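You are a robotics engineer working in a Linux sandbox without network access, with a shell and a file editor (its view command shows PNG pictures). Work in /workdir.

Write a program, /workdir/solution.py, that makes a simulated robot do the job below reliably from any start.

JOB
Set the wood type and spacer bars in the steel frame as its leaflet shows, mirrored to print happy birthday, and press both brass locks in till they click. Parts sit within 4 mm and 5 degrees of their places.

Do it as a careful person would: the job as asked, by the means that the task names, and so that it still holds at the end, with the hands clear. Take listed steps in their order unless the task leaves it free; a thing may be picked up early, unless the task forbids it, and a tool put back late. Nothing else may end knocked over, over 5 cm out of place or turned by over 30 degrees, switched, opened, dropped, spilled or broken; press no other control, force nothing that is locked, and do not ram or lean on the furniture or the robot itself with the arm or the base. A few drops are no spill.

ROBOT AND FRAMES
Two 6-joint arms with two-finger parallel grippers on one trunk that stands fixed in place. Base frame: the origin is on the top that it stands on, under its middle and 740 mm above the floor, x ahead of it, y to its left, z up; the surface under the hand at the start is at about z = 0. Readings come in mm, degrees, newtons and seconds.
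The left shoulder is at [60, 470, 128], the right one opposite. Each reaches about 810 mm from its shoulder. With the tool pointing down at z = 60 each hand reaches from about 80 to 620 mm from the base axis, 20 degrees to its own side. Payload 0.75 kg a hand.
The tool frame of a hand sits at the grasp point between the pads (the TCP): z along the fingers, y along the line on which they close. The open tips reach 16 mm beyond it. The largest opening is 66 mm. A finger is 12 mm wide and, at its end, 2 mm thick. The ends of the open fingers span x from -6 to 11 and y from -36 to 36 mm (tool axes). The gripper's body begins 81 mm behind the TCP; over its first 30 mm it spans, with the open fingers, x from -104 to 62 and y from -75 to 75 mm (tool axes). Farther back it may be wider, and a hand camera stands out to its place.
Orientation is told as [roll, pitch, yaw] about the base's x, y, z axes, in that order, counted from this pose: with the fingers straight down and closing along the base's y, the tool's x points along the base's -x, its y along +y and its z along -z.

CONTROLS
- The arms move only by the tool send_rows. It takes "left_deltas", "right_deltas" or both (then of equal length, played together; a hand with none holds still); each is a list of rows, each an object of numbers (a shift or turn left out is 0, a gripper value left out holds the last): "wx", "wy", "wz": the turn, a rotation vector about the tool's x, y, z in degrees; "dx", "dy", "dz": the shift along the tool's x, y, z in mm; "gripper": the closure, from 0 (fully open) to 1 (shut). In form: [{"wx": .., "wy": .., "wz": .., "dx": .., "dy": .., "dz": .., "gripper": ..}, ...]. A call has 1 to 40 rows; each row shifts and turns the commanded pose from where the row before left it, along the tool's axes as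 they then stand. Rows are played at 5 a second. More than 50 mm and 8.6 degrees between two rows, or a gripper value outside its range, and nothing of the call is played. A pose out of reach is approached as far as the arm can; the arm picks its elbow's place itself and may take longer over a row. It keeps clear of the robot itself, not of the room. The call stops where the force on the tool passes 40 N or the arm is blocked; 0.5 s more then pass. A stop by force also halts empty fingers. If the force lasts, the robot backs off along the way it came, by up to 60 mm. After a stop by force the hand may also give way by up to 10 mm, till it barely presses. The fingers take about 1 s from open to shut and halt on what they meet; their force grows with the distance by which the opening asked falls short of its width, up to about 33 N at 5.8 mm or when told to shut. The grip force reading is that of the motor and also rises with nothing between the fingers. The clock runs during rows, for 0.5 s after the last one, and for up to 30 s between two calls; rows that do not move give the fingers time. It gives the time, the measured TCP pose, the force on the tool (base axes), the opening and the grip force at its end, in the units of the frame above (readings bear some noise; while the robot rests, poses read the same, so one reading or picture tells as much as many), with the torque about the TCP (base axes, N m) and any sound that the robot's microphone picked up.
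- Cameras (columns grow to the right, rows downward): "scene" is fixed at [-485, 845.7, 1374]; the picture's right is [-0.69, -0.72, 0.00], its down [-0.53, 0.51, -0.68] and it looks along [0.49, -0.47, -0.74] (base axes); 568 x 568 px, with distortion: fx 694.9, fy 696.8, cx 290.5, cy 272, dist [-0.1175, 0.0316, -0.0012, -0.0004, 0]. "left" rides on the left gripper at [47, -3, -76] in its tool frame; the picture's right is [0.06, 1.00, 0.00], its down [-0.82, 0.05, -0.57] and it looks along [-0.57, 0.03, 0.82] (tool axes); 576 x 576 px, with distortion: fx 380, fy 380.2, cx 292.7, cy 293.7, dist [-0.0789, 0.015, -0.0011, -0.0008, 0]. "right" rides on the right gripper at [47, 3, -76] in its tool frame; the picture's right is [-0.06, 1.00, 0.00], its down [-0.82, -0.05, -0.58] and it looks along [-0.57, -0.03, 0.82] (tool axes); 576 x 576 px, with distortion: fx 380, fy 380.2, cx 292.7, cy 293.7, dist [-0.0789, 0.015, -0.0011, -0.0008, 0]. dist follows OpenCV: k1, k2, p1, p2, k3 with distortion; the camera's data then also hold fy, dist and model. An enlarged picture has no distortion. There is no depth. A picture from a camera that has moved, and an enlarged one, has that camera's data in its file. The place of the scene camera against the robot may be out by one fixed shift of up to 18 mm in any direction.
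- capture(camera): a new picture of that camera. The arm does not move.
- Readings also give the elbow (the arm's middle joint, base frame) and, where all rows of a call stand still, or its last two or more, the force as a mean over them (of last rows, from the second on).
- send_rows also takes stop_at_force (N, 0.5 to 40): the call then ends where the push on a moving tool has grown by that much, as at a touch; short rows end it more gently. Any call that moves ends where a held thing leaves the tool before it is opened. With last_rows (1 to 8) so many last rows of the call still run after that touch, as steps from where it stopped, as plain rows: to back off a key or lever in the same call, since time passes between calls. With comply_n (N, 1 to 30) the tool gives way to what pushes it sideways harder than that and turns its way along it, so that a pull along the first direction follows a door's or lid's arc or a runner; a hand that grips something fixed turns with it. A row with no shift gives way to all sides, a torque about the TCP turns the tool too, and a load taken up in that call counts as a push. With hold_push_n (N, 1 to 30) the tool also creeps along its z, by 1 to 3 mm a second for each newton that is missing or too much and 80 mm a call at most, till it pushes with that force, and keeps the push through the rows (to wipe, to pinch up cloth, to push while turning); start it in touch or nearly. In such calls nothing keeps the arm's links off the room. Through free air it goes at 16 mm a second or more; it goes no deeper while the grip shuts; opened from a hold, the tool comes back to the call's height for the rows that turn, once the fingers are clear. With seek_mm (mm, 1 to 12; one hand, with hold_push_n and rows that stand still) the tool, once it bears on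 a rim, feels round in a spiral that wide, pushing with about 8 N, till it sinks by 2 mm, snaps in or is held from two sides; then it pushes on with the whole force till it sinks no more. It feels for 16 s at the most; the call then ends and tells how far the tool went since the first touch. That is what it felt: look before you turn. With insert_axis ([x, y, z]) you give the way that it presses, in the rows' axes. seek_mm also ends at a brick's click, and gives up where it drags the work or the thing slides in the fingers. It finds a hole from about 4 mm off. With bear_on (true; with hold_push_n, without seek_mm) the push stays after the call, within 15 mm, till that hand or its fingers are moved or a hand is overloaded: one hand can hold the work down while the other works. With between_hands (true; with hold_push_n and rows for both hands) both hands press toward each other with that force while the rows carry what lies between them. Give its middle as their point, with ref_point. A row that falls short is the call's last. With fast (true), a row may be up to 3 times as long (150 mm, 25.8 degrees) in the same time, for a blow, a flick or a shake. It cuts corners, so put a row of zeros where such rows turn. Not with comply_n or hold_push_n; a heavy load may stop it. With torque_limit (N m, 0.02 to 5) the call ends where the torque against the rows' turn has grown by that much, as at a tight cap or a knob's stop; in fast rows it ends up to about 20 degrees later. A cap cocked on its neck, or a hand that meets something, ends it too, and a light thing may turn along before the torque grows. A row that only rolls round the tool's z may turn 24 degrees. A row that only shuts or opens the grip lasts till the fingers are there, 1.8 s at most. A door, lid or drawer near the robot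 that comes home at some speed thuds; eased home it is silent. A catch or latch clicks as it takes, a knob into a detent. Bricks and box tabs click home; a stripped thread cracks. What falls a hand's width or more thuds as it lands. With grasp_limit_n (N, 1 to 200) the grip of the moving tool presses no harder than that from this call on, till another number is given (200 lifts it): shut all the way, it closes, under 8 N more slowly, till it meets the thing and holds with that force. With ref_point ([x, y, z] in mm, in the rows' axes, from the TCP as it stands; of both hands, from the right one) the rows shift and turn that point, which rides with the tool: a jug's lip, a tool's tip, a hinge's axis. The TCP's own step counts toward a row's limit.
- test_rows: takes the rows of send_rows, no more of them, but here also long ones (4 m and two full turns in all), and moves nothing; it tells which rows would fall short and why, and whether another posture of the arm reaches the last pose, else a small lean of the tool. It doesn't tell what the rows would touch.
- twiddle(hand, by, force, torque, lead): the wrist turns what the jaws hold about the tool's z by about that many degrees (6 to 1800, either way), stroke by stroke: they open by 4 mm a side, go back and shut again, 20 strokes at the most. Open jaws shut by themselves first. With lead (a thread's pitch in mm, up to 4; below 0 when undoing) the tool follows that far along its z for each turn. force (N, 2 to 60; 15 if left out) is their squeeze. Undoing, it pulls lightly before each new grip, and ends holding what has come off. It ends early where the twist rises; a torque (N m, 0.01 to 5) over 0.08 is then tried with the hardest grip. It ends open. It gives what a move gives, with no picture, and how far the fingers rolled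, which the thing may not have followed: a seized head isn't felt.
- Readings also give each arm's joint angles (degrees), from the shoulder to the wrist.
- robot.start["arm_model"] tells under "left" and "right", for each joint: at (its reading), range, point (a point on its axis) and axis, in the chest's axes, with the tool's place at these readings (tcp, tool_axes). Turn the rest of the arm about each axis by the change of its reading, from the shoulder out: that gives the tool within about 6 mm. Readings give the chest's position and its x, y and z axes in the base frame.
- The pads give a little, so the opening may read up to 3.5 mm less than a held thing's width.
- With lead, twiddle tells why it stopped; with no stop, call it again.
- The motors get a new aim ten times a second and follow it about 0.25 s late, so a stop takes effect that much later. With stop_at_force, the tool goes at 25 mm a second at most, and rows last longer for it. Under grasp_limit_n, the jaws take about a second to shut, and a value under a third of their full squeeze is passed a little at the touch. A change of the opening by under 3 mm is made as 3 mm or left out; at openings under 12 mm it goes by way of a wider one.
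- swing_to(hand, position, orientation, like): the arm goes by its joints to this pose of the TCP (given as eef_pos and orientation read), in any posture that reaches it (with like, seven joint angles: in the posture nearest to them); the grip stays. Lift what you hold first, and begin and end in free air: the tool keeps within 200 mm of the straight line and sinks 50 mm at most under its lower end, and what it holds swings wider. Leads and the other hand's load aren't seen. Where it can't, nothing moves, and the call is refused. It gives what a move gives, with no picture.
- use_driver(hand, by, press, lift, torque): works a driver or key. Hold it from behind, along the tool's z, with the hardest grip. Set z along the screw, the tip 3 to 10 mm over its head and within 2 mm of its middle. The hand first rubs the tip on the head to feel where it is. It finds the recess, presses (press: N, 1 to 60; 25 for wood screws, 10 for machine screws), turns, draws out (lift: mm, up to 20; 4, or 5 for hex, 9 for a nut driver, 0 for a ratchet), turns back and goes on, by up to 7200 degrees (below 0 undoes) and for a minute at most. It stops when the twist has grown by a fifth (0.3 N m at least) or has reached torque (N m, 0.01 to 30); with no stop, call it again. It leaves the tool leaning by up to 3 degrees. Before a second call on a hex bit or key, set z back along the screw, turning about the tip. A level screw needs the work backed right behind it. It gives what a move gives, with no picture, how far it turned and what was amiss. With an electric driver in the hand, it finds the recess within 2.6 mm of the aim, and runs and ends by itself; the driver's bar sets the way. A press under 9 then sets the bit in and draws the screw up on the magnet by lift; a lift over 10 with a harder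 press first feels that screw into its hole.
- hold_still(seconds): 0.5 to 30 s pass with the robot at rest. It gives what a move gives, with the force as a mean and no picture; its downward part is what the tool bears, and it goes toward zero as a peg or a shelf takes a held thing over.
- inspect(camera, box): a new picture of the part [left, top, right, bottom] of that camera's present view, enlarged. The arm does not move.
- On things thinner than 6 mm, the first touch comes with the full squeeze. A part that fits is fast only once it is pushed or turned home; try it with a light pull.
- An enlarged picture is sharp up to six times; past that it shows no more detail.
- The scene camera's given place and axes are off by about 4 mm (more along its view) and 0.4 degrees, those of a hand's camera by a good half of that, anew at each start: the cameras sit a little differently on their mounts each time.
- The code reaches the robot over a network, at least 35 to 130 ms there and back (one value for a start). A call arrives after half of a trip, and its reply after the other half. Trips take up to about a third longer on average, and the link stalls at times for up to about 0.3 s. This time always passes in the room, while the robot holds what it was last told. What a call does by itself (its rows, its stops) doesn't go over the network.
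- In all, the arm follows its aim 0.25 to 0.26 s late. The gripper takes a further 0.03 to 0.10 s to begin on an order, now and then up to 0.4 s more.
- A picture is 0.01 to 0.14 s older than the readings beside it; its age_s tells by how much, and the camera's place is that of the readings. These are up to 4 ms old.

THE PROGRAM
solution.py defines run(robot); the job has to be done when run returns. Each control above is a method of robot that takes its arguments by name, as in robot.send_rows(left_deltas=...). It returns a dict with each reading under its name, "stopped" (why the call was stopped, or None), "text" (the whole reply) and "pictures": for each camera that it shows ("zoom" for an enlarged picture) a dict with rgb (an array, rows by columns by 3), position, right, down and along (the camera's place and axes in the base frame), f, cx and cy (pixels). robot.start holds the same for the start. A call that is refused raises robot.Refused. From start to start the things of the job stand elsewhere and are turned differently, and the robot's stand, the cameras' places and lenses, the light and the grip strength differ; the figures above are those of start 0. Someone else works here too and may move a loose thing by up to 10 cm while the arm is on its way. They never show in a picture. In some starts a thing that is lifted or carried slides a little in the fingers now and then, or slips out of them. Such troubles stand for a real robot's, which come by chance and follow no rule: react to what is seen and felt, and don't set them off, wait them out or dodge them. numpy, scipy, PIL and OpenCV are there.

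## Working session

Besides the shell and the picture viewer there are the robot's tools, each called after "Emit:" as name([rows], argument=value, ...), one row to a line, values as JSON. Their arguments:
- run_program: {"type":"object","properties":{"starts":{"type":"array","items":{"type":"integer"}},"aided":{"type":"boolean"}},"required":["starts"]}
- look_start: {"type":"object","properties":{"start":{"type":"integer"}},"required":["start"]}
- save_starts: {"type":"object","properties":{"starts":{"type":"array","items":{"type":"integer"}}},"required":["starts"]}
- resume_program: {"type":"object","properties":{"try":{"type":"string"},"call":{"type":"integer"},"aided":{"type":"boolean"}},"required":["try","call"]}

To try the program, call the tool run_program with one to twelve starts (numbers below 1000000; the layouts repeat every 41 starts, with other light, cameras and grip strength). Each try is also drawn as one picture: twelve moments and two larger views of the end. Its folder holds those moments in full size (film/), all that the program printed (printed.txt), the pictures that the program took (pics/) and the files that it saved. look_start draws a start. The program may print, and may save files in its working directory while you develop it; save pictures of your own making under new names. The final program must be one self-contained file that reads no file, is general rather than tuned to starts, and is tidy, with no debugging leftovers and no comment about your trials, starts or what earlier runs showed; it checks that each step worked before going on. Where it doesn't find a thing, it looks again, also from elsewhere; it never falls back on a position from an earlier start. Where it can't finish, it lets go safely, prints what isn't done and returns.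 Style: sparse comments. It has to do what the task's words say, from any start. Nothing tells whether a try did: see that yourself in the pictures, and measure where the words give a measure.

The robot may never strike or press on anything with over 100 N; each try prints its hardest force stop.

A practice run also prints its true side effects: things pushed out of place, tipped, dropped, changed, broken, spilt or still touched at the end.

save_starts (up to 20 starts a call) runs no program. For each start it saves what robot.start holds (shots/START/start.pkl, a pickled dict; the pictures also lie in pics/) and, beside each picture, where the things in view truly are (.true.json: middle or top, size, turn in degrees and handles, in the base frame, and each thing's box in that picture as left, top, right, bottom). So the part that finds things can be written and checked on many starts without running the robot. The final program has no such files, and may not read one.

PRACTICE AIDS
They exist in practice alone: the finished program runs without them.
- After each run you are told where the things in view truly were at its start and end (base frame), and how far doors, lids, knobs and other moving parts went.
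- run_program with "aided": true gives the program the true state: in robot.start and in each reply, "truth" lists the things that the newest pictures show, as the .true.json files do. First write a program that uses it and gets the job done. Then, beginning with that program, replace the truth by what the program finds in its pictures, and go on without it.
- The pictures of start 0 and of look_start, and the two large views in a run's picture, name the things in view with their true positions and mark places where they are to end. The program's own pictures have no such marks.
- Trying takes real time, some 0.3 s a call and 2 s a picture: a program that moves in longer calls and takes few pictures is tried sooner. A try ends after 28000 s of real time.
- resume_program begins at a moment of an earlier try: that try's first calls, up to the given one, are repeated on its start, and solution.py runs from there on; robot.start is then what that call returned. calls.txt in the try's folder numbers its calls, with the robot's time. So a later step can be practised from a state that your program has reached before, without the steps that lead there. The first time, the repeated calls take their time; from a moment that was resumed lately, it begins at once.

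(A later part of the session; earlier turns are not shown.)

```bash
cd /workdir/w; cat src/g_job.py; cat dev.py
```

```text
SETBACK = 10.0
NUDGES = np.array([pose(Rz(a), (x, y, 0)) for x, y, a in grid(np.arange(-9, 9.1, 1.5), np.arange(-7.5, 7.6, 1.5), range(-20, 21, 5))])


def slots():
    """The leaflet's parts in order, with their poses in the frame; each row starts from the -y wall."""
    out, x = [], FAR
    for names in (["bar"], ROWS[0][::-1], ["bar"], ROWS[1][::-1], ["bar"]):
        y = -81.0 - (len(names) > 1)
        for part in (PARTS[name] for name in names):
            out.append(Thing(part, shift(x - part.half[0], y + part.half[1], FLOOR + part.half[2])))
            y += 2 * part.half[1]
        x -= 2 * part.half[0]
    lock = PARTS["lock"]
    return out + [Thing(lock, shift((NEAR + TEETH) / 2, s * np.mean(NOTCH), FLOOR + lock.half[2])) for s in (-1, 1)]


SLOTS = slots()
LAST_BAR = SLOTS[-3]


def error(thing):
    return untwist(inv(thing.slot.T) @ thing.T)


class Checker(Fetcher):
    """Looks into the frame, and takes out what lies there amiss."""

    def __init__(self, robot):
        super().__init__(robot)
        self.astray, self.unfelt = False, None
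        self.missing, self.strays, self.clicked = [], [], []

    def sight(self, arm):
        """A picture over the frame. Returns it with the frame's pose as this hand sees it, and updates the grip."""
        view = arm.view()
        others = self.set_parts() + ([self.check_grip(arm, view)] if arm.held else [])
        A = adjoint(inv(self.frame) @ view.T)
        fit = track(view, FRAME, self.frame, A @ arm.camera_doubt(arm.q) @ A.T + doubt(2, 2, 0.1, 0.01, 0.01, 0.7), others)
        if fit.quality < 0.45:
            self.astray = True
            raise Mishap("the frame is not where it was")
        self.frame = level(fit.T, SLAB)
        return view, fit.T

    def find_frame(self):
        arm = self.active
        for far, toward in ((300, EYE[2]), (330, np.array([-0.3, 0.3 * arm.side, 1]))):
            view = self.look(arm, self.frame[:3, 3], far, toward)
            fit = view and search_frame(view, self.frame[:2, 3])
            if fit and fit.quality > 0.45:
                self.frame, self.astray = level(fit.T, SLAB), False
                return

    def overlook(self, arm, x, y, z, R=None):
        """A picture from a hand pose over the frame, or from as near to it as the arm gets."""
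        R = leaning(arm.side, 25) if R is None else R
        poses = [self.frame @ pose(R, (x + d, y + arm.side * d, z)) for d in range(0, 100, 10)]
        self.travel(arm, next((T for T in poses if arm.reaches(T, 4) is not None), poses[-1]), 66)
        return self.sight(arm)

    def measure(self, view, F, thing):
        """Fits a set part anew. Tells whether it stands flat in the frame, or None if too little of it shows."""
        part, T = thing.part, F @ level(thing.T, thing.slot.p[2])
        if view.sees(apply(T, part.rim[0])).mean() < (0.5 if part.kind == "bar" else 0.8):
            return None
        others = [Thing(t.part, F @ t.T).box for t in self.placed if t is not thing] + moved(F, FRAME.solids)
        if part.kind == "block":
            match, seen = view.letter_match(part, T @ NUDGES)
            match *= np.minimum(seen + 0.3, 1)
            if match.max() < 0.62:
                return False
            fit = view.fit(part, T @ NUDGES[match.argmax()], doubt(1, 1, 0.2, 0.3, 0.3, 3), (2, 1.5, 1, 1), others)
        else:
            fit = track(view, part, T, doubt(2, 2, 0.2, 0.3, 0.3, 3), others)
        thing.quality = fit.quality
        if fit.quality > 0.46:
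            thing.T = inv(F) @ fit.T
        if part.kind == "bar":
            thing.slide = max(thing.slide, view.bar_slide(F @ shift(y=-thing.p[1]) @ thing.T, others), key=abs)
        return bool(fit.quality > 0.46 and abs(thing.slide) < 4.5)

    def review(self, things):
        """Measures set parts from high above, and from nearer where need be. Returns those that are amiss."""
        arm, amiss = self.active, []
        for thing in things:
            thing.slide = 0.0

        def unproven(things, *spot):
            view, F = self.overlook(arm, *spot)
            return [t for t in things if not self.measure(view, F, t)]

        doubtful = unproven(things, -5, 0, 140) if things else []
        while doubtful:
            thing = doubtful[0]
            for R in (leaning(arm.side, 25), Rx(-20 * arm.side) @ DOWN):
                with contextlib.suppress(Mishap):
                    doubtful = unproven(doubtful, *thing.p[:2], 95, R) if thing in doubtful else doubtful
            if thing in doubtful:
                amiss.append(doubtful.pop(0))
        return amiss

    def row(self, slot=None):
        """The set parts in a slot's row; by default, in the row begun last."""
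        return [t for t in self.placed if t.slot.p[0] == (slot or self.placed[-1].slot).p[0]]

    def verify(self, things):
        for thing in self.review([t for t in things if t not in self.clicked]):
            if thing.part.kind == "bar":
                self.unfelt = thing
            else:
                self.unset(thing)
            raise Mishap(f"the {thing.part.name} does not stand as it should")

    def unset(self, thing):
        """Gives up a set part, and the blocks set after it in its row."""
        later = self.placed[self.placed.index(thing) + 1:] if thing.part.kind == "block" else []
        self.placed = [t for t in self.placed if t is not thing and t not in later]
        self.missing.append(thing.part)
        loose = [Thing(t.part, self.frame @ t.T, 150) for t in later]
        self.things += loose
        self.strays += loose

    def stray_in(self, view, F, part, near=None):
        """A part that lies anyhow in or on the frame, sought where its colour shows and no known thing accounts for that."""
        finder = Finder(view, F[:2, 3], 200, None)
        heights = np.full((finder.size,) * 2, SLAB, np.float32)
        for B, half in sorted(moved(self.frame, FRAME.solids) + self.set_parts(), key=lambda b: b[0][2, 3] + b[1][2]):
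            top = corners((B, half - (1.5, 1.5, 0)))
            cv2.fillConvexPoly(heights, cv2.convexHull(np.round(top[:, :2] - finder.origin).astype(np.int32)), top[:, 2].max())

        def drop(T):
            ray = (T[:, :3, 3] - view.eye) / (T[:, 2:3, 3] - view.eye[2])
            middles = view.eye + ray[:, None] * (np.arange(SLAB + 6, SLAB + 60, 2)[:, None] - view.eye[2])
            P = middles[:, :, None] + (part.rim[0][::2] @ T[:, :3, :3].transpose(0, 2, 1))[:, None]
            free = (P[..., 2] > sample(heights, P[..., :2] - finder.origin, cv2.INTER_NEAREST) - 1.5).all(2)
            T = T.copy()
            T[:, :3, 3] = middles[np.arange(len(T)), free.argmax(1)]
            return T

        sound = [finder.outline(Thing(t.part, F @ t.T).box) for t in self.placed
                 if t.part.kind == part.kind and self.measure(view, F, t) is not False]
        if near is None:
            patch = (finder.maps[part.colour] > 0.1) * finder.outline(moved(F, [span(-112, 112, -128, 128, 0, RIM)])[0])
            for known in sound + [finder.outline(t.box) for t in self.things]:
                patch[cv2.dilate(known, np.ones((5, 5))) > 0] = 0
            patch, seeds = cv2.GaussianBlur(patch.astype(np.float32), (0, 0), 7), []
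            while patch.max() > 0.15 and len(seeds) < 4:
                seeds.append(np.array(np.unravel_index(patch.argmax(), patch.shape)[::-1]))
                cv2.circle(patch, seeds[-1].tolist(), 20, 0, -1)
        else:
            seeds = [np.round(finder.flat(near))]
        found = [t for t in (finder.fallen(part, uv, drop) for uv in seeds) if t.strength > (0.4 if near is None else 0.25)]
        found = [t for t in found if all(known[finder.outline(t.box) > 0].mean() < 0.6 for known in sound)]
        return max(found, key=lambda t: t.score, default=None)

    def find_stray(self, part):
        arm = self.active
        stray = self.stray_in(*self.overlook(arm, -5, 0, 150), part)
        if stray is None and self.look(arm, self.frame[:3, 3], 260, np.array([-0.35, 0.2 * arm.side, 1])):
            stray = self.stray_in(*self.sight(arm), part)
        if stray:
            self.things.append(stray)
            self.strays.append(stray)
        return stray

    def lifting(self, thing):
        obstacles = self.obstacles(thing)
        grasps = (grasp for least in (0.8, -1.5, -4) for grasp, _ in self.other_grasps(thing, obstacles, False, least))
        return next(filter(self.allowed, grasps), None)

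    def next_slot(self):
        return next((s for s in SLOTS if all(t.slot is not s for t in self.placed)), None)

    def readmit(self, stray):
        """A bar that cannot be gripped but lies about in its place is left there, to be coaxed in."""
        slot, (x, y, _) = self.next_slot(), apply(inv(self.frame), stray.p)
        askew = abs(stray.T[:3, 1] @ self.frame[:3, 0]) > 0.12
        if not stray.part is slot.part is PARTS["bar"] or askew or norm((x, y) - slot.p[:2]) > 30:
            raise Failure(f"the {stray.part.name} lies amiss in the frame and cannot be gripped")
        self.strays.remove(stray)
        self.things = [t for t in self.things if t is not stray]
        self.unfelt = Thing(slot.part, shift(x, 0, slot.p[2]), slot=slot)
        self.placed.append(self.unfelt)

    def clear_out(self):
        """Takes one step toward a frame that holds nothing but well set parts."""
        if self.missing:
            self.find_stray(self.missing[-1])
            self.missing.pop()
        else:
            stray = next((t for t in self.strays[::-1] if self.lifting(t)), None)
            if stray is None:
                return self.readmit(self.strays[-1])
            grasp = self.lifting(stray)
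            self.travel(grasp.arm, above(grasp.T, 60), 66)
            seen = self.stray_in(*self.sight(grasp.arm), stray.part, stray.p)
            self.strays.remove(stray)
            self.missing.append(stray.part)
            if seen and seen.overlaps(stray):
                stray.T = seen.T
                grasp = self.lifting(stray)
            try:
                taken = seen and grasp and self.pick(grasp)
            finally:
                self.things = [t for t in self.things if t is not stray]
            if not taken:
                raise Mishap(f"the stray {stray.part.name} was not caught")
            self.missing.pop()
            grasp.tries = 3
            self.put_aside(grasp.arm)
        if not self.missing and not self.strays:
            self.verify(self.row())


class Job(Checker):
    def lower(self, arm, P, ways, free_height=26):
        """Takes the held part along poses given as (x, y, z, roll, yaw) from P, feeling its way. Returns where it got to."""

        def hand(F, x, y, z, roll=0, yaw=0):
            return F @ P @ pose(Rz(yaw) @ Rx(roll), (x, y, z)) @ arm.held.G

        x, y, z, *turns = ways[0]
        self.travel(arm, hand(self.frame, x, y, max(z, free_height) + 14, *turns))
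        _, F = self.sight(arm)
        arm.settle([hand(F, x, y, max(z, free_height), *turns)])
        for way in ways:
            arm.glide([hand(F, *way)], 6 if way is ways[0] else 3, touching=True)
            reached = (inv(F @ P) @ arm.T @ inv(arm.held.G))[:3, 3]
            if reached[2] > max(way[2], 0) + 10:
                raise Mishap(f"the {arm.held.part.name} does not go down")
        return reached

    def leave(self, arm, slot, P):
        """Lets go of a part in the frame, and looks whether it and its row stand as they should."""
        thing = Thing(slot.part, level(P, slot.p[2]), slot=slot)
        self.placed.append(thing)
        self.unfelt = thing if slot.part.kind == "bar" else None
        self.let_go(arm, 7)
        if not self.unfelt:
            view, F = self.sight(arm)
            self.verify([t for t in self.row(slot) if self.measure(view, F, t) is False or t is thing and not t.quality])

    def set_block(self, arm, slot):
        row, P = self.row(slot), shift(-SETBACK) @ slot.T
        gap = float(np.clip(error(row[-1])[1], 0, 10)) if row else 0
        if slot.p[1] + slot.part.half[1] > 78:
            ways = [(0, 5 + gap, 14), (0, -3, 14), (0, -1.5, -2.5)]
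        else:
            ways = [(0, 6 + gap, 2.5), (0, -3, 2), (0, -2, -2.5)]
        reached = self.lower(arm, P, ways)
        if reached[2] > 5.5:
            raise Mishap(f"the {slot.part.name} does not go down")
        self.leave(arm, slot, P @ shift(*reached))

    def set_bar(self, arm, slot):
        """The far end goes in first and against the wall. The last bar leaves no room for a finger, so its near end drops."""
        s = arm.side
        if slot is LAST_BAR:
            P, ways = slot.T, [(-6, 4, 30, 8, 1.5), (-6, 4, 19, 8, 1.5), (1, 4, 18, 8, 1.5), (1, 4, 12, 8, 1), (1.5, -7, 12, 8, 0)]
        else:
            x = min([FAR] + [t.p[0] - t.part.half[0] for t in self.placed]) - SETBACK - slot.part.half[0]
            P, ways = shift(x, 0, slot.p[2]), [(0, 4, 10, 5, 0), (0, -4, 9.5, 5, 0), (0, -2, -2, 0, 0)]
        reached = self.lower(arm, P, [np.multiply(way, (1, s, 1, s, s)) for way in ways], 38 if slot is LAST_BAR else 32)
        if reached[2] > max(ways[-1][2], 0) + 5.5 or s * reached[1] < -4.5:
            raise Mishap("the bar does not go in")
        self.leave(arm, slot, P @ shift(reached[0]))

    def set_lock(self, arm, slot):
        s = arm.side
        ways = [(-3, 4, 10.5, 9), (4, 4, 9, 9), (3, 4, 3.5, 9), (3, -5, 2.5, 9), (1, -4, 0.5, 3), (-3.5, -1.5, 0.5, 0), (-2, -1.5, -2.5, 0)]
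        self.lower(arm, slot.T, [np.multiply(way, (1, s, 1, s)) for way in ways], 28)
        self.leave(arm, slot, slot.T)

    def poking(self, arm, point):
        """How an arm's shut fingers have to lean to push at a point of the frame with their tips, if it can."""
        for cost, (lean, roll) in enumerate(((18, 20), (18, 32), (12, 38), (6, 38), (0, 38))):
            T = pose(Rx(-roll * arm.side) @ Ry(-lean) @ DOWN, point) @ shift(1.5, 0, -16)
            if all(arm.reaches(self.frame @ shift(*d) @ T, 4) is not None for d in ((0, 0, -10), (0, 0, 30), (26, 0, 0))):
                return max(cost, 2), T
        return 99, None

    def stroke(self, strokes, prefer=None):
        """Draws the shut fingertips from each start along its way, lifting them in between. Returns their heights at the ends."""
        todo, heights = list(strokes), []
        while todo:
            costs = {arm: [self.poking(arm, start)[0] for start, _ in todo] for arm in self.arms}
            arm = min(self.arms, key=lambda a: (costs[a][0], sum(costs[a]), a is not (prefer or self.active)))
            if costs[arm][0] == 99:
                raise Failure("the set parts are out of reach")
            batch = [todo.pop(0) for _ in itertools.takewhile(lambda cost: cost <= costs[arm][0], costs[arm])]
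            _, F = self.overlook(arm, *batch[0][0][:2], 100, Rx(-20 * arm.side) @ DOWN)
            path = [0]
            for start, way in batch:
                tip, lift = self.poking(arm, start)[1], max(38 - start[2], 5)
                arm.settle(path + [F @ above(tip, lift)], 3)
                arm.glide([F @ tip, F @ shift(*way) @ tip], 4, touching=True)
                here = inv(F) @ arm.T
                heights.append(apply(here, fingers(0))[:, 2].min())
                back = shift(*-4 * unit(np.array(way, float))) @ here
                path = [F @ back, F @ above(back, tip[2, 3] + lift - back[2, 3])]
            arm.glide(path + [above(path[-1], 15), 66], 8)
        return heights

    def seat(self, bar):
        """Feels whether both ends of a bar are down, and coaxes them in if not."""
        top = FLOOR + 2 * bar.part.half[2]
        while bar.tries < 4:
            bar.tries += 1
            amiss = self.review([bar])
            x, s, jut = bar.p[0], np.sign(bar.slide), abs(bar.slide)
            if jut < 10:
                sides = self.active.side, -self.active.side
                heights = np.array(self.stroke([((x + 4, 60 * s, top + 24), (0, 0, -28)) for s in sides])) - top
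                if heights.max() > 16 or heights.min() < -3.5 and amiss:
                    break
                if heights.max() < 4.5 and (np.ptp(heights) < 3.5 or not amiss):
                    self.unfelt, bar.tries = None, 0
                    return
                s = sides[heights.argmax()]
                if bar.slot is LAST_BAR:
                    self.stroke([((x - 22, y * s, RIM + 3.5), (19, 0, 0)) for y in (72, -72)])
            self.stroke([((x + 4, (93 + jut) * s, top + 4), (0, -(16 + jut) * s, 0))], self.arms[int(s < 0)])
        self.unfelt = None
        self.unset(bar)
        raise Mishap("a bar does not lie as it should")

    def close_up(self):
        """Pushes the row or bar set last, and all ahead of it, against the far wall."""
        front = self.row()
        for beyond in (6, 8, 11):
            behind = [t for t in front[::-1] if error(t)[0] < -1.7]
            if not behind:
                return
            self.stroke([((t.p[0] - t.part.half[0] - 6, t.p[1], FLOOR + (6 if t.part.kind == "bar" else 15)),
                          (6 - error(t)[0] + beyond, 0, 0)) for t in behind])
            for thing in self.placed:
                thing.T = shift(-error(thing)[0]) @ thing.T if thing in behind or thing not in front else thing.T
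            self.verify(front)
        if min(error(t)[0] for t in front) < -3:
            raise Mishap("the set parts do not close up")

    def press(self, lock):
        """Presses on a lock with the shut fingers, harder and harder till it clicks."""
        lock.tries += 1
        if lock.tries > 2:
            return self.unset(lock)
        top = (lock.p[0] - 1.2, lock.p[1], FLOOR + 2 * lock.part.half[2])
        arms = sorted(self.arms, key=lambda a: -a.side * apply(self.frame, lock.p)[1])
        for arm, lean in itertools.product(arms, (0, 8, 16)):
            tip = pose(Ry(lean) @ Rz(90 * arm.side) @ Ry(8) @ DOWN, top) @ shift(-3.5, 0, -16)
            if all(arm.reaches(self.frame @ above(tip, z), 5) is not None for z in (-35, 70)):
                break
        self.travel(arm, self.frame @ above(tip, 70), 66)
        _, F = self.sight(arm)
        arm.settle([0, F @ above(tip, 16)])
        before = arm.clicks
        for depth in (12, 20, 26):
            arm.glide([F @ above(tip, -depth)], 4, touching=True)
            height = (inv(F) @ arm.T - tip)[2, 3]
            if arm.clicks > before or abs(height) > 5.5:
                break
        if arm.clicks > before:
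            self.clicked.append(lock)
        arm.glide([F @ above(tip, 10), F @ above(tip, 30), 66, F @ above(tip, 70)], 8)
        if lock not in self.clicked:
            if height > 5.5 or self.review([lock]) or error(lock)[0] > 1.8:
                self.unset(lock)
            raise Mishap("a lock does not click")

    def advance(self):
        slot = self.next_slot()
        if self.slab is None:
            self.explore()
        elif self.missing or self.strays:
            self.clear_out()
        elif self.unfelt:
            self.seat(self.unfelt)
        elif slot is None:
            self.press(next(t for t in self.placed[-2:] if t not in self.clicked))
        else:
            if self.placed and not self.active.held and (slot is LAST_BAR or slot.part.kind == "block" and not self.row(slot)):
                self.close_up()
            arm = self.fetch(slot.part.name, self.frame @ slot.T)
            if arm:
                dict(block=self.set_block, bar=self.set_bar, lock=self.set_lock)[slot.part.kind](arm, slot)
            elif not self.find_stray(slot.part):
                raise Failure(f"no {slot.part.name} could be found and taken")

    def rise(self):
        arm = self.active
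        clear = above(arm.T, 85 - arm.T[2, 3])
        if arm.T[2, 3] < 80 and arm.reaches(clear) is not None:
            arm.glide([clear], 8)

    def recover(self):
        arm = self.active
        self.rise()
        if self.astray:
            self.find_frame()
        if arm.held:
            arm.held.tries += 1
            if arm.held.rest is not None or arm.held.tries > 1:
                self.put_aside(arm)
                self.verify([] if self.missing or self.strays else self.row())
        if arm.lost:
            lost, arm.lost, known = arm.lost, None, list(self.things)
            self.missing.append(lost.part)
            self.search_near(lost.p)
            new = [t for t in self.things if t.part.kind == lost.part.kind and t.strength > 0.6 and not any(t.overlaps(k) for k in known)]
            if new and distance(lost.p, moved(self.frame, [span(-82, 82, -98, 98, 0, 300)])[0]) > 25:
                self.missing.pop()

    def work(self):
        troubled, mishaps = False, 0
        while len(self.clicked) < 2:
            try:
                if troubled:
                    self.recover()
                troubled = False
                self.advance()
            except Mishap as mishap:
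                troubled, mishaps = True, mishaps + 1
                print("Trying again:", mishap)
                if mishaps > 20:
                    raise Failure(mishap)

    def withdraw(self):
        """Leaves the hands empty and clear."""
        for _ in range(3):
            with contextlib.suppress(Mishap, Failure):
                self.rise()
                if self.active.held:
                    self.put_aside(self.active)
                    self.rise()
                return

    def shortcomings(self):
        """What is not done, after a last look at the frame."""
        out = [f"the {s.part.name} is not set" for s in SLOTS if all(t.slot is not s for t in self.placed)]
        out += ["a lock has not clicked"] * (2 - len(self.clicked))
        try:
            amiss = self.review(self.placed)
        except Mishap as mishap:
            return out + [f"the last check failed: {mishap}"]
        amiss += [t for t in self.placed if t not in amiss and (norm(error(t)[:2]) > 4 or abs(error(t)[5]) > 5)]
        return out + [f"the {t.part.name} looks out of place" for t in amiss]


def run(robot):
    job = Job(robot)
    try:
        job.work()
    except Exception as reason:
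        print("Stopped:", reason)
    job.withdraw()
    left = job.shortcomings()
    print("Not done: " + "; ".join(left) if left else "The type is set and both locks have clicked.")
import pickle,copyreg,time,os,sys,traceback
np.set_printoptions(precision=1,suppress=True,linewidth=200)
def _part(n): return PARTS[n]
class Spy:
    def __init__(s,r): s.r=r;s.n=0;s.Refused=r.Refused;s.start=r.start;s.t=r.start.get('t',0)
    def __getattr__(s,k):
        f=getattr(s.r,k)
        def g(**kw):
            s.n+=1;out=f(**kw);s.t=out.get('t',s.t)
            if out.get('stopped'): print('  STOP',s.n,out['stopped'])
            for key in out:
                if 'sound' in key or 'hear' in key: print('  SOUND',s.n,key,out[key])
            return out
        return g
def freeze(job):
    def th(t): return None if t is None else {**t.__dict__,'part':t.part.name,'slot':None if t.slot is None else SLOTS.index(t.slot)}
    d={k:v for k,v in job.__dict__.items() if k in('frame','slab','tried','astray')}
    return dict(d=d,things=[th(t) for t in job.things],placed=[th(t) for t in job.placed],active=job.active and job.active.name,
      missing=[p.name for p in job.missing],strays=[job.things.index(t) for t in job.strays if t in job.things],clicked=[job.placed.index(t) for t in job.clicked],unfelt=job.unfelt is not None,
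      arms=[{**{k:v for k,v in a.__dict__.items() if k not in('robot','reply')},'held':a.held and dict(part=a.held.part.name,G=a.held.G,width=a.held.width,rest=a.held.rest),'lost':th(getattr(a,'lost',None))} for a in job.arms])
def thaw(job,S):
    def th(d):
        if d is None: return None
        t=Thing(PARTS[d['part']],d['T']);t.__dict__.update({k:v for k,v in d.items() if k!='part'});t.slot=None if t.slot is None else SLOTS[t.slot];return t
    job.__dict__.update(S['d']);job.things=[th(d) for d in S['things']];job.placed=[th(d) for d in S['placed']]
    for t,s in zip(job.placed,SLOTS): t.slot=t.slot or s
    job.missing=[PARTS[n] for n in S.get('missing',[])];job.strays=[job.things[i] for i in S.get('strays',[])];job.clicked=[job.placed[i] for i in S.get('clicked',[])]
    job.unfelt=job.placed[-1] if S.get('unfelt') else None
    for a,d in zip(job.arms,S['arms']): 
        a.__dict__.update(d);a.lost=th(d.get('lost'));h=d['held']
        if h: a.held=Grasp(a,Thing(PARTS[h['part']],np.eye(4)),np.eye(4),h.get('G',h.get('T')),66);a.held.rest=h.get('rest');a.held.thing.score=150
    job.active=next((a for a in job.arms if a.name==S['active']),None)
VIEWS={};MOVES=[]
def desc(t): return f'{t.part.name}{"" if t.upright else "_"}@{t.p.round().astype(int).tolist()} {t.score:.0f}/{t.lead:.0f}'
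def instrument(job,spy):
    def wrap(cls,name,post):
        f=getattr(cls,name)
        def g(self,*a,**k):
            out=f(self,*a,**k);post(self,out,*a,**k);return out
        setattr(cls,name,g)
    def pv(arm,v): VIEWS[spy.n]=dict(T=v.T,tool=v.tool,op=arm.opening,arm=arm.name,state=freeze(job));v.n=spy.n
    wrap(Arm,'view',pv)
    f0=Arm.follow
    def fo(arm,qs,*a,**k):
        g0,a0=arm.goal,arm.q;out=f0(arm,qs,*a,**k);MOVES.append((spy.n,arm.name,g0,a0,np.array(qs),arm.q,k.get('touching',False),arm.held is not None));return out
    Arm.follow=fo
    wrap(Job,'inspect',lambda j,o,t,g:print(f'  [{spy.n}] inspect',desc(t),'->',o and desc(o)+' whole %.2f'%o.whole))
    wrap(Job,'pick',lambda j,o,g:print(f'  [{spy.n}] pick',g.arm.name,o,'open %.1f/%.1f'%(g.arm.opening,g.width),'tilt %.0f'%np.degrees(np.arcsin(g.T[2,0])),'q',g.arm.q.round(),'' if g.rest is None else f'rest {g.rest[:3,3]}'))
    def ps(j,o,a):
        j.F=o[1];print(f'  [{spy.n}] sight F',untwist(o[1]),a.held and f'G {untwist(inv(pose(leaning(a.side,25)))@pose(a.held.G[:3,:3]))[3:]} pad {apply(a.held.G,(3.8,0,11))} q{a.held.quality:.2f}')
    wrap(Job,'sight',ps)
    wrap(Job,'measure',lambda j,o,v,F,t:(o is not None and (not o or t is j.placed[-1] or np.abs(error(t)[[0,1,5]]).max()>1.7 and t.slot.p[0]>j.placed[-1].slot.p[0] or VERBOSE)) and print('      meas',t.part.name,o,error(t)[[0,1,5]],'q%.2f'%t.quality,'slide %.1f'%t.slide if t.part.kind=='bar' else ''))
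    wrap(Job,'stroke',lambda j,o,s,*a:print(f'  [{spy.n}] stroke',len(s),j.active.name,np.array(o)))
    wrap(Job,'stray_in',lambda j,o,v,F,p,*a:print(f'  [{spy.n}] stray_in',p.name,o and (desc(o),o.T[2,:3].round(2),round(o.quality,2))))
    def pg(arm,o,path,*a,touching=False,**k):
        F=getattr(job,'F',None)
        if touching and F is not None and not np.isscalar(path[-1]) and norm(path[-1][:2,3]-F[:2,3])<105:
            slot=job.next_slot()
            M=(lambda T:untwist(inv(F@slot.T)@T@inv(arm.held.G))) if arm.held and slot else (lambda T:apply(inv(F)@T,(0,0,16)))
            print('     ',M(path[-1]).round(1),'->',M(arm.T).round(1),'' if arm.held else arm.reply[arm.name+'_wrist_force'])
    wrap(Arm,'glide',pg)
VERBOSE=False
class Until(Exception): pass
def run(robot):
    if QUIET: OUT=sys.stdout;LOG=sys.stdout=open('log.txt','w')
    spy=Spy(robot);job=Job(spy);instrument(job,spy)
    try:
        if RESUME:
            S=pickle.load(open(RESUME,'rb'));thaw(job,S);spy.n=S['n']
            if 'INJECT' in globals(): INJECT(job,spy)
        else:
            job.explore();print('frame',untwist(job.frame));print('slab',np.array(job.slab),[desc(t) for t in job.things],'cpu %.0f'%time.process_time())
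        if 'SETUP' in globals(): SETUP(job)
        adv=job.advance;seen=set()
        def advance():
            i=len(job.placed)+len(job.clicked)
            if i not in seen: pickle.dump({**freeze(job),'n':spy.n},open(f'state{i}.pkl','wb'))
            seen.add(i)
            print('== step',i,'call',spy.n,'t',spy.t,'cpu %.0f'%time.process_time())
            if i>=UNTIL: raise Until()
            adv()
        job.advance=advance
        try: job.work();job.withdraw();print('DONE t',spy.t,job.shortcomings())
        except Until: pass
        except Exception: traceback.print_exc(file=sys.stdout,limit=-4);job.withdraw();print('FAILED t',spy.t,job.shortcomings())
        if EXTRA: EXTRA(job,spy)
    except Exception: traceback.print_exc(file=sys.stdout,limit=-4)
    finally:
        pickle.dump(dict(views=VIEWS,moves=MOVES),open('dev.pkl','wb'));sys.stdout.flush()
        if QUIET: LOG.close();sys.stdout=OUT;L=open('log.txt').read().splitlines();print('\n'.join(([l for l in L if l.startswith('Trying') or 'STOP' in l or 'SOUND' in l and 'snap' not in l][:8]+[l for l in L if l.startswith('==')][-1:]+L[-1:])))
```

```bash
cd /workdir/runs/032_start74; grep -n "step 5" log.txt | head -3; sed -n '/== step 4/,$p' log.txt | cut -c1-200 | head -70; ls pics | sed -n 60,110p | tr '\n' ' '; head -c 1500 calls.txt; sed -n '228,240p' calls.txt | cut -c1-400
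```

```text
62:== step 5 call 164 t 389.5 cpu 86
70:== step 5 call 211 t 495.7 cpu 99
77:== step 5 call 261 t 563.2 cpu 127
== step 4 call 150 t 354.4 cpu 83
  [153] inspect P@[408, -214, 19] 199/61 -> P@[410, -214, 19] 227/77 whole 1.00
  [156] pick right True open 32.8/34.0 tilt 18 q [ 40.  29.  76.  -7.  88. -32.] 
  [158] sight F [320.8  -2.5   9.3  -0.1   0.   -0.2] G [ 0.3 -7.8  0.2] pad [0.6 2.3 5.2] q0.68
      [-10.    6.2   2.5  -0.   -0.    0. ] -> [-10.5   6.    1.8  -0.1   0.    0.2] 
      [-10.  -3.   2.  -0.  -0.   0.] -> [-9.8 -0.1  3.4  0.4 -0.1  0.1] 
      [-10.   -2.   -2.5  -0.   -0.    0. ] -> [-10.5   0.1  -0.3   0.3  -0.2   0.2] 
  [164] sight F [321.6  -2.7   9.6   0.3   0.2  -0.2] None
      meas P True [-11.    0.4  -0.1] q0.64 
== step 5 call 164 t 389.5 cpu 86
  [166] inspect H_@[552, -278, 11] 145/53 -> B_@[550, -281, 11] 157/63 whole 1.00
  [172] pick right True open 32.8/34.0 tilt 31 q [ 18.  18.  99.  15.  32. 161.] rest [ 299.1 -192.5   19.5]
  [179] inspect B_@[299, -193, 20] 157/0 -> R_@[299, -196, 19] 150/60 whole 1.00
  [183] pick right True open 32.8/34.0 tilt 35 q [ 31.  -4. 131.  50.  40.  92.] rest [ 299.1 -192.5   19. ]
  [190] inspect R@[299, -193, 19] 150/0 -> R@[296, -193, 19] 223/89 whole 1.00
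  [198] inspect H_@[184, 420, 12] 144/35 -> B_@[183, 421, 10] 109/42 whole 0.92
Trying again: something is in the hand's way
== step 5 call 211 t 495.7 cpu 99
  [225] inspect B_@[183, 421, 10] 109/42 -> B_@[184, 421, 10] 128/51 whole 1.00
  [234] pick left False open 56.2/34.0 tilt 15 q [ 26. -25. 144.  -3.  75. -10.] rest [224.1 182.5  19.5]
  [239] inspect H_@[454, 386, 20] 51/4 -> None
  [243] inspect flower_@[515, 378, 23] 45/10 -> None
  [250] inspect B_@[184, 421, 10] 128/51 -> P_@[184, 421, 11] 124/50 whole 0.91
Trying again: something is in the hand's way
== step 5 call 261 t 563.2 cpu 127
  [265] inspect lock_@[484, -96, 16] 202/0 -> lock_@[485, -99, 15] 279/47 whole 1.00
  [270] inspect bar@[274, 406, 17] 207/8 -> None
  [272] inspect flower_@[451, 386, 23] 43/3 -> None
  [274] inspect flower_@[451, 386, 23] 43/3 -> None
  [277] inspect bar_@[444, -368, 18] 365/3 -> bar@[443, -370, 17] 576/88 whole 1.00
  [280] inspect bar@[424, 190, 16] 506/118 -> bar@[424, 190, 18] 579/129 whole 1.00
  [313] inspect lock_@[468, -145, 15] 240/15 -> lock_@[466, -144, 15] 274/40 whole 1.00
  [361] inspect H_@[183, 421, 11] 129/40 -> P_@[184, 422, 10] 116/46 whole 0.93
Trying again: something is in the hand's way
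== step 5 call 375 t 820.0 cpu 244
  [386] inspect P_@[184, 422, 10] 116/46 -> B_@[184, 422, 11] 131/52 whole 1.00
Trying again: something is in the hand's way
== step 5 call 413 t 845.1 cpu 257
  [423] inspect I_@[209, 392, 22] 58/19 -> None
  [495] inspect B_@[184, 422, 11] 131/52 -> P_@[184, 421, 11] 119/48 whole 0.93
  [518] pick left False open 56.2/34.0 tilt 16 q [ 28. -24. 144.  -4.  76.  -9.] rest [224.1 182.5  19. ]
  [521] inspect lock_@[202, 363, 14] 41/9 -> None
  [524] inspect lock@[281, 92, 20] 42/0 -> None
  [527] inspect lock_@[485, -97, 15] 197/6 -> lock_@[484, -99, 15] 285/45 whole 1.00
  [644] inspect H_@[181, 422, 11] 128/30 -> P_@[183, 420, 11] 118/47 whole 0.91
Trying again: something is in the hand's way
== step 5 call 698 t 1071.2 cpu 372
  [718] inspect P_@[183, 420, 11] 118/47 -> B_@[183, 420, 11] 130/52 whole 1.00
  [843] inspect B_@[183, 420, 11] 130/52 -> P_@[182, 419, 12] 122/19 whole 1.00
  [854] pick left False open 56.2/34.0 tilt 31 q [ 29. -11. 138.  -4.  84.  -6.] rest [224.1 182.5  19. ]
  [857] inspect lock@[355, 381, 20] 71/0 -> bar_@[376, 404, 13] 267/0 whole 0.97
  [978] inspect H_@[180, 421, 11] 124/31 -> P_@[182, 420, 10] 111/42 whole 0.91
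  [1187] inspect P_@[182, 420, 10] 111/42 -> Y_@[183, 420, 11] 121/48 whole 1.00
  [1382] inspect Y_@[183, 420, 11] 121/48 -> B_@[182, 420, 10] 111/45 whole 0.89
  [1469] inspect lock@[399, 74, 20] 74/0 -> None
  [1599] inspect H_@[181, 419, 11] 136/39 -> Y_@[182, 420, 10] 116/44 whole 0.91
  [1822] inspect Y_@[182, 420, 10] 116/44 -> B_@[182, 420, 11] 118/47 whole 1.00
  [1945] inspect B_@[182, 420, 11] 118/47 -> B_@[182, 420, 10] 112/37 whole 0.89
  [2032] inspect lock@[281, 92, 20] 47/0 -> None
  [2038] inspect lock_@[199, 325, 18] 84/31 -> None
  [2113] inspect H_@[181, 420, 11] 130/43 -> P_@[182, 419, 11] 123/49 whole 0.91
  [2336] inspect P_@[182, 419, 11] 123/49 -> Y_@[182, 420, 11] 124/50 whole 1.00
  [2531] inspect Y_@[182, 420, 11] 124/50 -> B_@[182, 420, 10] 107/38 whole 0.89
  [2620] inspect bar@[324, 409, 7] 214/13 -> None
  [2725] inspect H_@[182, 419, 12] 131/17 -> P_@[182, 419, 11] 120/48 whole 0.91
  [2950] inspect P_@[182, 419, 11] 120/48 -> Y_@[183, 420, 10] 121/48 whole 1.00
  [3145] inspect Y_@[183, 420, 10] 121/48 -> P_@[183, 419, 10] 125/50 whole 0.89
  [3259] sight F [321.2  -2.8   9.2   0.1  -0.   -0.3] None
      meas P True [-10.5   0.2  -0.1] q0.70 
  [3259] stray_in P None
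095_left.png 1032_left.json 1032_left.png 104_left.json 104_left.png 110_left.json 110_left.png 112_left.json 112_left.png 118_left.json 118_left.png 1243_left.json 1243_left.png 126_left.json 126_left.png 130_right.json 130_right.png 136_right.json 136_right.png 1439_left.json 1439_left.png 143_right.json 143_right.png 148_left.json 148_left.png 1527_left.json 1527_left.png 1529_left.json 1529_left.png 1531_left.json 1531_left.png 1534_left.json 1534_left.png 1537_left.json 1537_left.png 1540_left.json 1540_left.png 1543_left.json 1543_left.png 1546_right.json 1546_right.png 1548_right.json 1548_right.png 1550_right.json 1550_right.png 1553_right.json 1553_right.png 1556_right.json 1556_right.png 1559_right.json 1559_right.png 1 3.1 s send_rows
2 5.7 s send_rows
3 5.8 s capture
4 10.2 s send_rows
5 10.2 s capture
6 14.1 s send_rows
7 14.2 s capture
8 17.9 s send_rows
9 17.9 s capture
10 20.7 s send_rows
11 20.8 s capture
12 25.4 s send_rows
13 29.1 s send_rows
14 29.1 s capture
15 33.9 s send_rows
16 33.9 s capture
17 37.6 s send_rows
18 37.7 s capture
19 41.3 s send_rows
20 41.3 s capture
21 44.0 s send_rows
22 44.0 s capture
23 47.8 s send_rows
24 47.9 s capture
25 52.3 s send_rows
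26 52.3 s capture
27 55.2 s send_rows
28 55.2 s capture
29 55.4 s test_rows
30 58.2 s send_rows
31 58.2 s capture
32 58.4 s test_rows
33 61.4 s send_rows
34 61.4 s capture
35 61.6 s test_rows
36 64.6 s send_rows
37 64.6 s capture
38 68.1 s send_rows
39 71.8 s send_rows
40 71.9 s capture
41 76.2 s send_rows
42 76.3 s capture
43 79.2 s send_rows
44 79.3 s capture
45 79.5 s test_rows
46 82.2 s send_rows
47 82.3 s capture
48 82.4 s test_rows
49 85.2 s send_rows
50 85.2 s capture
51 85.5 s test_rows
52 88.4 s send_rows
53 88.5 s capture
54 121.2 s send_rows
55 121.3 s capture
56 129.0 s send_rows
57 132.0 s send_rows
58 135.0 s send_rows
59 138.3 s send_rows
60 140.7 s send_rows
61 140.8 s capture
62 146.1 s send_rows
63 149.1 s send_rows
64 152.2 s send_rows
65 154.5 s send_rows
66 157.8 s send_rows
67 157.8 s capture
68 159.6 s send_rows
69 161.6 s send_rows
70 163.3 s send_rows
71 165.7 s send_rows
72 170.3 s send_rows
73 172.7 s send_rows
74 172.8 s capture
75 176.1 s send_rows
76 176.2 s capture
77 179.1 s send_rows
78228 507.4 s test_rows
229 507.5 s test_rows
230 507.9 s test_rows
231 510.3 s send_rows
232 513.4 s send_rows
233 516.4 s send_rows
234 519.4 s send_rows
235 519.9 s test_rows
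236 523.7 s send_rows
237 523.7 s capture
238 530.9 s send_rows
239 530.9 s capture
240 539.5 s send_rows
```

```bash
cd /workdir/w; cat runlib.py t_plan.py t_mv.py t_pics.py oracle.py lib.py last.sh build.py
```

```text
exec(open('/workdir/w/lib.py').read())
import pickle,json,glob,os
from PIL import Image
class R0:
    Refused=Exception
    def __init__(s,start): s.start=start
def load_run(d,upto=None):
    D=pickle.load(open(d+'/dev.pkl','rb'))
    files=sorted([f for f in glob.glob(d+'/pics/*.png') if not os.path.basename(f).startswith('000_')],key=lambda f:int(os.path.basename(f).split('_')[0]))
    files=files[len(files)-len(D['views']):]
    out={}
    for (n,v),f in list(zip(sorted(D["views"].items()),files))[:upto]:
        j=json.load(open(f[:-3]+'json'));j['rgb']=np.array(Image.open(f).convert('RGB'))
        V=View(j,v['T']);V.tool=v['tool'];V.open=V.free.copy();V.state=v['state'];V.file=f;V.op=v['op'];V.arm=v['arm']
        for P in finger_points(v['op'],1.0): V.cover(V.free,apply(V.tool,P))
        out[n]=V
    return out,D['moves']
_d=open('/workdir/w/dev.py').read()
exec(_d[_d.index('def freeze'):_d.index('VIEWS=')]);exec(_d[_d.index('def desc'):_d.index('def instrument')])
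def offline(S):
    if isinstance(S,str): S=pickle.load(open(S,'rb'))
    job=Job(R0({f'{n}_{k}':v for n,s in(('left',1),('right',-1)) for k,v in dict(orientation=[0,0,0],eef_pos=[300,200*s,200],opening=66).items()}));thaw(job,S);return job
exec(open('runlib.py').read());exec(open('oracle.py').read())
import collections
from multiprocessing import Pool
def truth(s):
    T={}
    for f in glob.glob(f'../shots/{s}/pics/*.true.json'):
        for t in json.load(open(f))['things']: T[t['name'],tuple(t['centre'])]=t
    return list(T.values())
def one(s):
    rng=np.random.default_rng(s+SEED);job=offline('../runs/017_start0/state18.pkl');job.placed=[];job.things=[];job.tried=[];ASKED[0]=0
    for a in job.arms:
        a.x[:6]=rng.normal(0,1,6)*(1.5,1.5,1.5,3,2,3);a.robot=Oracle(a);a.q=a.goal=a.joints(pose(DOWN,(300,200*a.side,150)));a.aim=a.aim_for(a.q)
    job.use=lambda arm:None
    L=truth(s);c=[t for t in L if 'frame' in t['name']][0]['centre'];job.frame=shift(c[0],c[1],9);job.slab=(c[0]-132,c[0]+206,c[1]-400,c[1]+400)
    for t in L:
        if 'block' not in t['name']: continue
        part=PARTS['flower' if 'flower' in t['name'] else t['name'][7].upper()];p=np.array(t['centre'],float);R=Rz(t['yaw']+90)
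        if t['tilt']>45: R=R@Rx(90*rng.choice([-1,1]))
        elif t['tilt']>5:
            ls=[l for l,g,lo in job.rests_at(p[:2]) if lo>2]
            if ls: R=ls[0]@R
        job.things.append(Thing(part,pose(R,p-R[:,2]*1.5),200))
    for name,n in (('bar',3),('lock',2)):
        part=PARTS[name]
        while n:
            R=Rz(rng.uniform(0,360))@(Ry(90) if name=='lock' else EYE)
            t=Thing(part,pose(R,(rng.uniform(job.slab[0]+30,job.slab[1]-20),rng.uniform(job.slab[2]+30,job.slab[3]-30),9+part.drop(R))),600)
            P=apply(t.T,part.rim[0])
            if Obstacles([o.box for o in job.things]+moved(job.frame,FRAME.solids)+ROBOT+job.leaflet()).clearance(P)>12: job.things.append(t);n-=1
    out=[];t0=time.time();n=collections.Counter()
    for slot in SLOTS:
        cand=[t for t in job.things if t.part is slot.part]
        if not cand: continue
        t=max(cand,key=lambda t:t.upright);d=desc(t)
        for k in range(7):
            g=job.plan(t,job.frame@slot.T)
            if g is None: out.append(f'NONE{k} {d} {desc(t)}');break
            room=job.obstacles(t).room(g.T,g.opening)
            if room<0.7: out.append(f'tight{room:.1f} '+desc(t))
            a=g.arm;old=a.q,a.opening;job.things.remove(t);a.q=a.goal=a.joints(above(g.T,60));a.aim=a.aim_for(a.q);a.held=g;a.opening=g.width
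            dest=above((job.frame@slot.T if g.rest is None else g.rest)@g.G,40)
            if job.route(a,dest,0) is None: out.append('NOROUTE '+desc(t))
            a.held=None;a.q=a.goal=a.joints(dest);a.aim=a.aim_for(a.q)
            if g.rest is None: n[k]+=1;break
            t=Thing(t.part,shift(*rng.normal(0,2,2))@g.rest@pose(turn(g.rest[2,:3]*rng.normal(0,3))),200);job.things.append(t)
        else: out.append('LOOP '+d)
        if t in job.things: job.things.remove(t)
        job.placed.append(Thing(slot.part,slot.T))
    return f'{s} {c[:2]} {dict(sorted(n.items()))} {time.time()-t0:.0f}s asked {ASKED[0]} {out}'
SEED=int(sys.argv[1]) if len(sys.argv)>1 else 0
if __name__=='__main__':
    for l in Pool(2).imap(one,range(41)): print(l,flush=True)
import sys
exec(open('/workdir/w/runlib.py').read())
d,a,b=sys.argv[1],int(sys.argv[2]),int(sys.argv[3])
D=pickle.load(open(d+'/dev.pkl','rb'))
S=[v['state'] for n,v in sorted(D['views'].items()) if n<=b][-1]
job=offline(S)
np.set_printoptions(precision=1,suppress=True,linewidth=200)
for n,name,g0,a0,qs,q,touch,held in D['moves']:
    if a<=n<=b:
        arm=job.arms[name=='right']
        print(n,name,len(qs),'goal',arm.tool(qs[-1])[:3,3],'got',arm.tool(q)[:3,3],'q',q,'dq',q-qs[-1],touch,held)
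print([desc(t) for t in job.things]); print(np.array(job.slab))
import sys
exec(open('/workdir/w/runlib.py').read())
D=pickle.load(open(sys.argv[1]+'/dev.pkl','rb'))
files=sorted([f for f in glob.glob(sys.argv[1]+'/pics/*.png') if not os.path.basename(f).startswith('000_')],key=lambda f:int(os.path.basename(f).split('_')[0]))
files=files[len(files)-len(D['views']):]
print(' '.join(f for n,f in zip(sorted(D['views']),files) if int(sys.argv[2])<=n<=int(sys.argv[3])))
_x=np.array([11.71,3.8,133.93,121.89,78.47,227.07]);_S=np.array([[1.01,31.79,-17.99,-14.79],[-3.88,53.06,-88.46,-11.01],[73.17,35.14,-62.39,-47.31],[-155.19,35.85,-81.85,-63.66],[-81.47,0,-152.35,-23.13]]);_S=np.vstack([_S,_S*(1,-1,1,1)])
def selfgap(arm,q):
    P=apply(shift(*-arm.shoulder*(1,1,0))@arm.forward(q),_S[:,:3]);out=[]
    for c,r,h in (((_x[0],-arm.side*_x[1]),_x[2],_x[3]),((0,0),_x[4],_x[5])):
        d=np.stack([norm(P[:,:2]-c,axis=1)-r,P[:,2]-h],-1);out.append((norm(np.maximum(d,0),axis=-1)+np.minimum(d.max(-1),0)-_S[:,3]).min())
    return min(out)
ASKED=[0]
class Oracle:
    def __init__(s,arm): s.arm=arm
    def test_rows(s,**k):
        ASKED[0]+=1;T=s.arm.aim;bad=[]
        for r in list(k.values())[0]:
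            T=T@twist(np.array([r[n] for n in ('dx','dy','dz','wx','wy','wz')]));q=s.arm.inverse(T)
            bad.append(q is None or selfgap(s.arm,q)<3 or q[0]>77)
        return dict(text='fall short'*any(bad)+' no clear posture'*int(bad[-1]))
import glob,pickle,sys,time,json
for f in sorted(glob.glob('/workdir/w/src/*.py')): exec(compile(open(f).read(),f,'exec'))
np.set_printoptions(precision=2,suppress=True,linewidth=200)
def jts(r,h): return np.delete(np.array(r[h+'_joint angles']),2)
def draw(view,shape,T,im,fit=None,col=(0,255,0)):
    seen=fit.seen if fit else ~hidden(shape.P,apply(inv(T),view.eye),shape.solids)
    k=im.shape[0]/576
    for i,(u,v) in enumerate(view.project(apply(T,shape.P[seen]))):
        m=fit.match[i] if fit else 1
        if abs(u)<2000 and abs(v)<2000: cv2.circle(im,(round((u+.5)*k-.5),round((v+.5)*k-.5)),1,(255*(1-m),255*m,0) if fit else col,-1)
def save(ims,cols,name='/workdir/w/a.png'):
    ims=list(ims);ims+=[ims[0]*0]*(-len(ims)%cols)
    cv2.imwrite(name,np.vstack([np.hstack(ims[i:i+cols]) for i in range(0,len(ims),cols)])[...,::-1])
r=$1; shift
python3 mont.py /tmp/m.png 4 400 $(for s in "$@"; do ls ../runs/${r}_start$s/pics/*.png | sort -t/ -k5 -n | tail -1; done)
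import glob,sys
s=''.join(open(f).read() for f in sorted(glob.glob('/workdir/w/src/*.py')))
for f in sys.argv[1:]: s+='\n'+open(f).read()
open('/workdir/solution.py','w').write(s)
```

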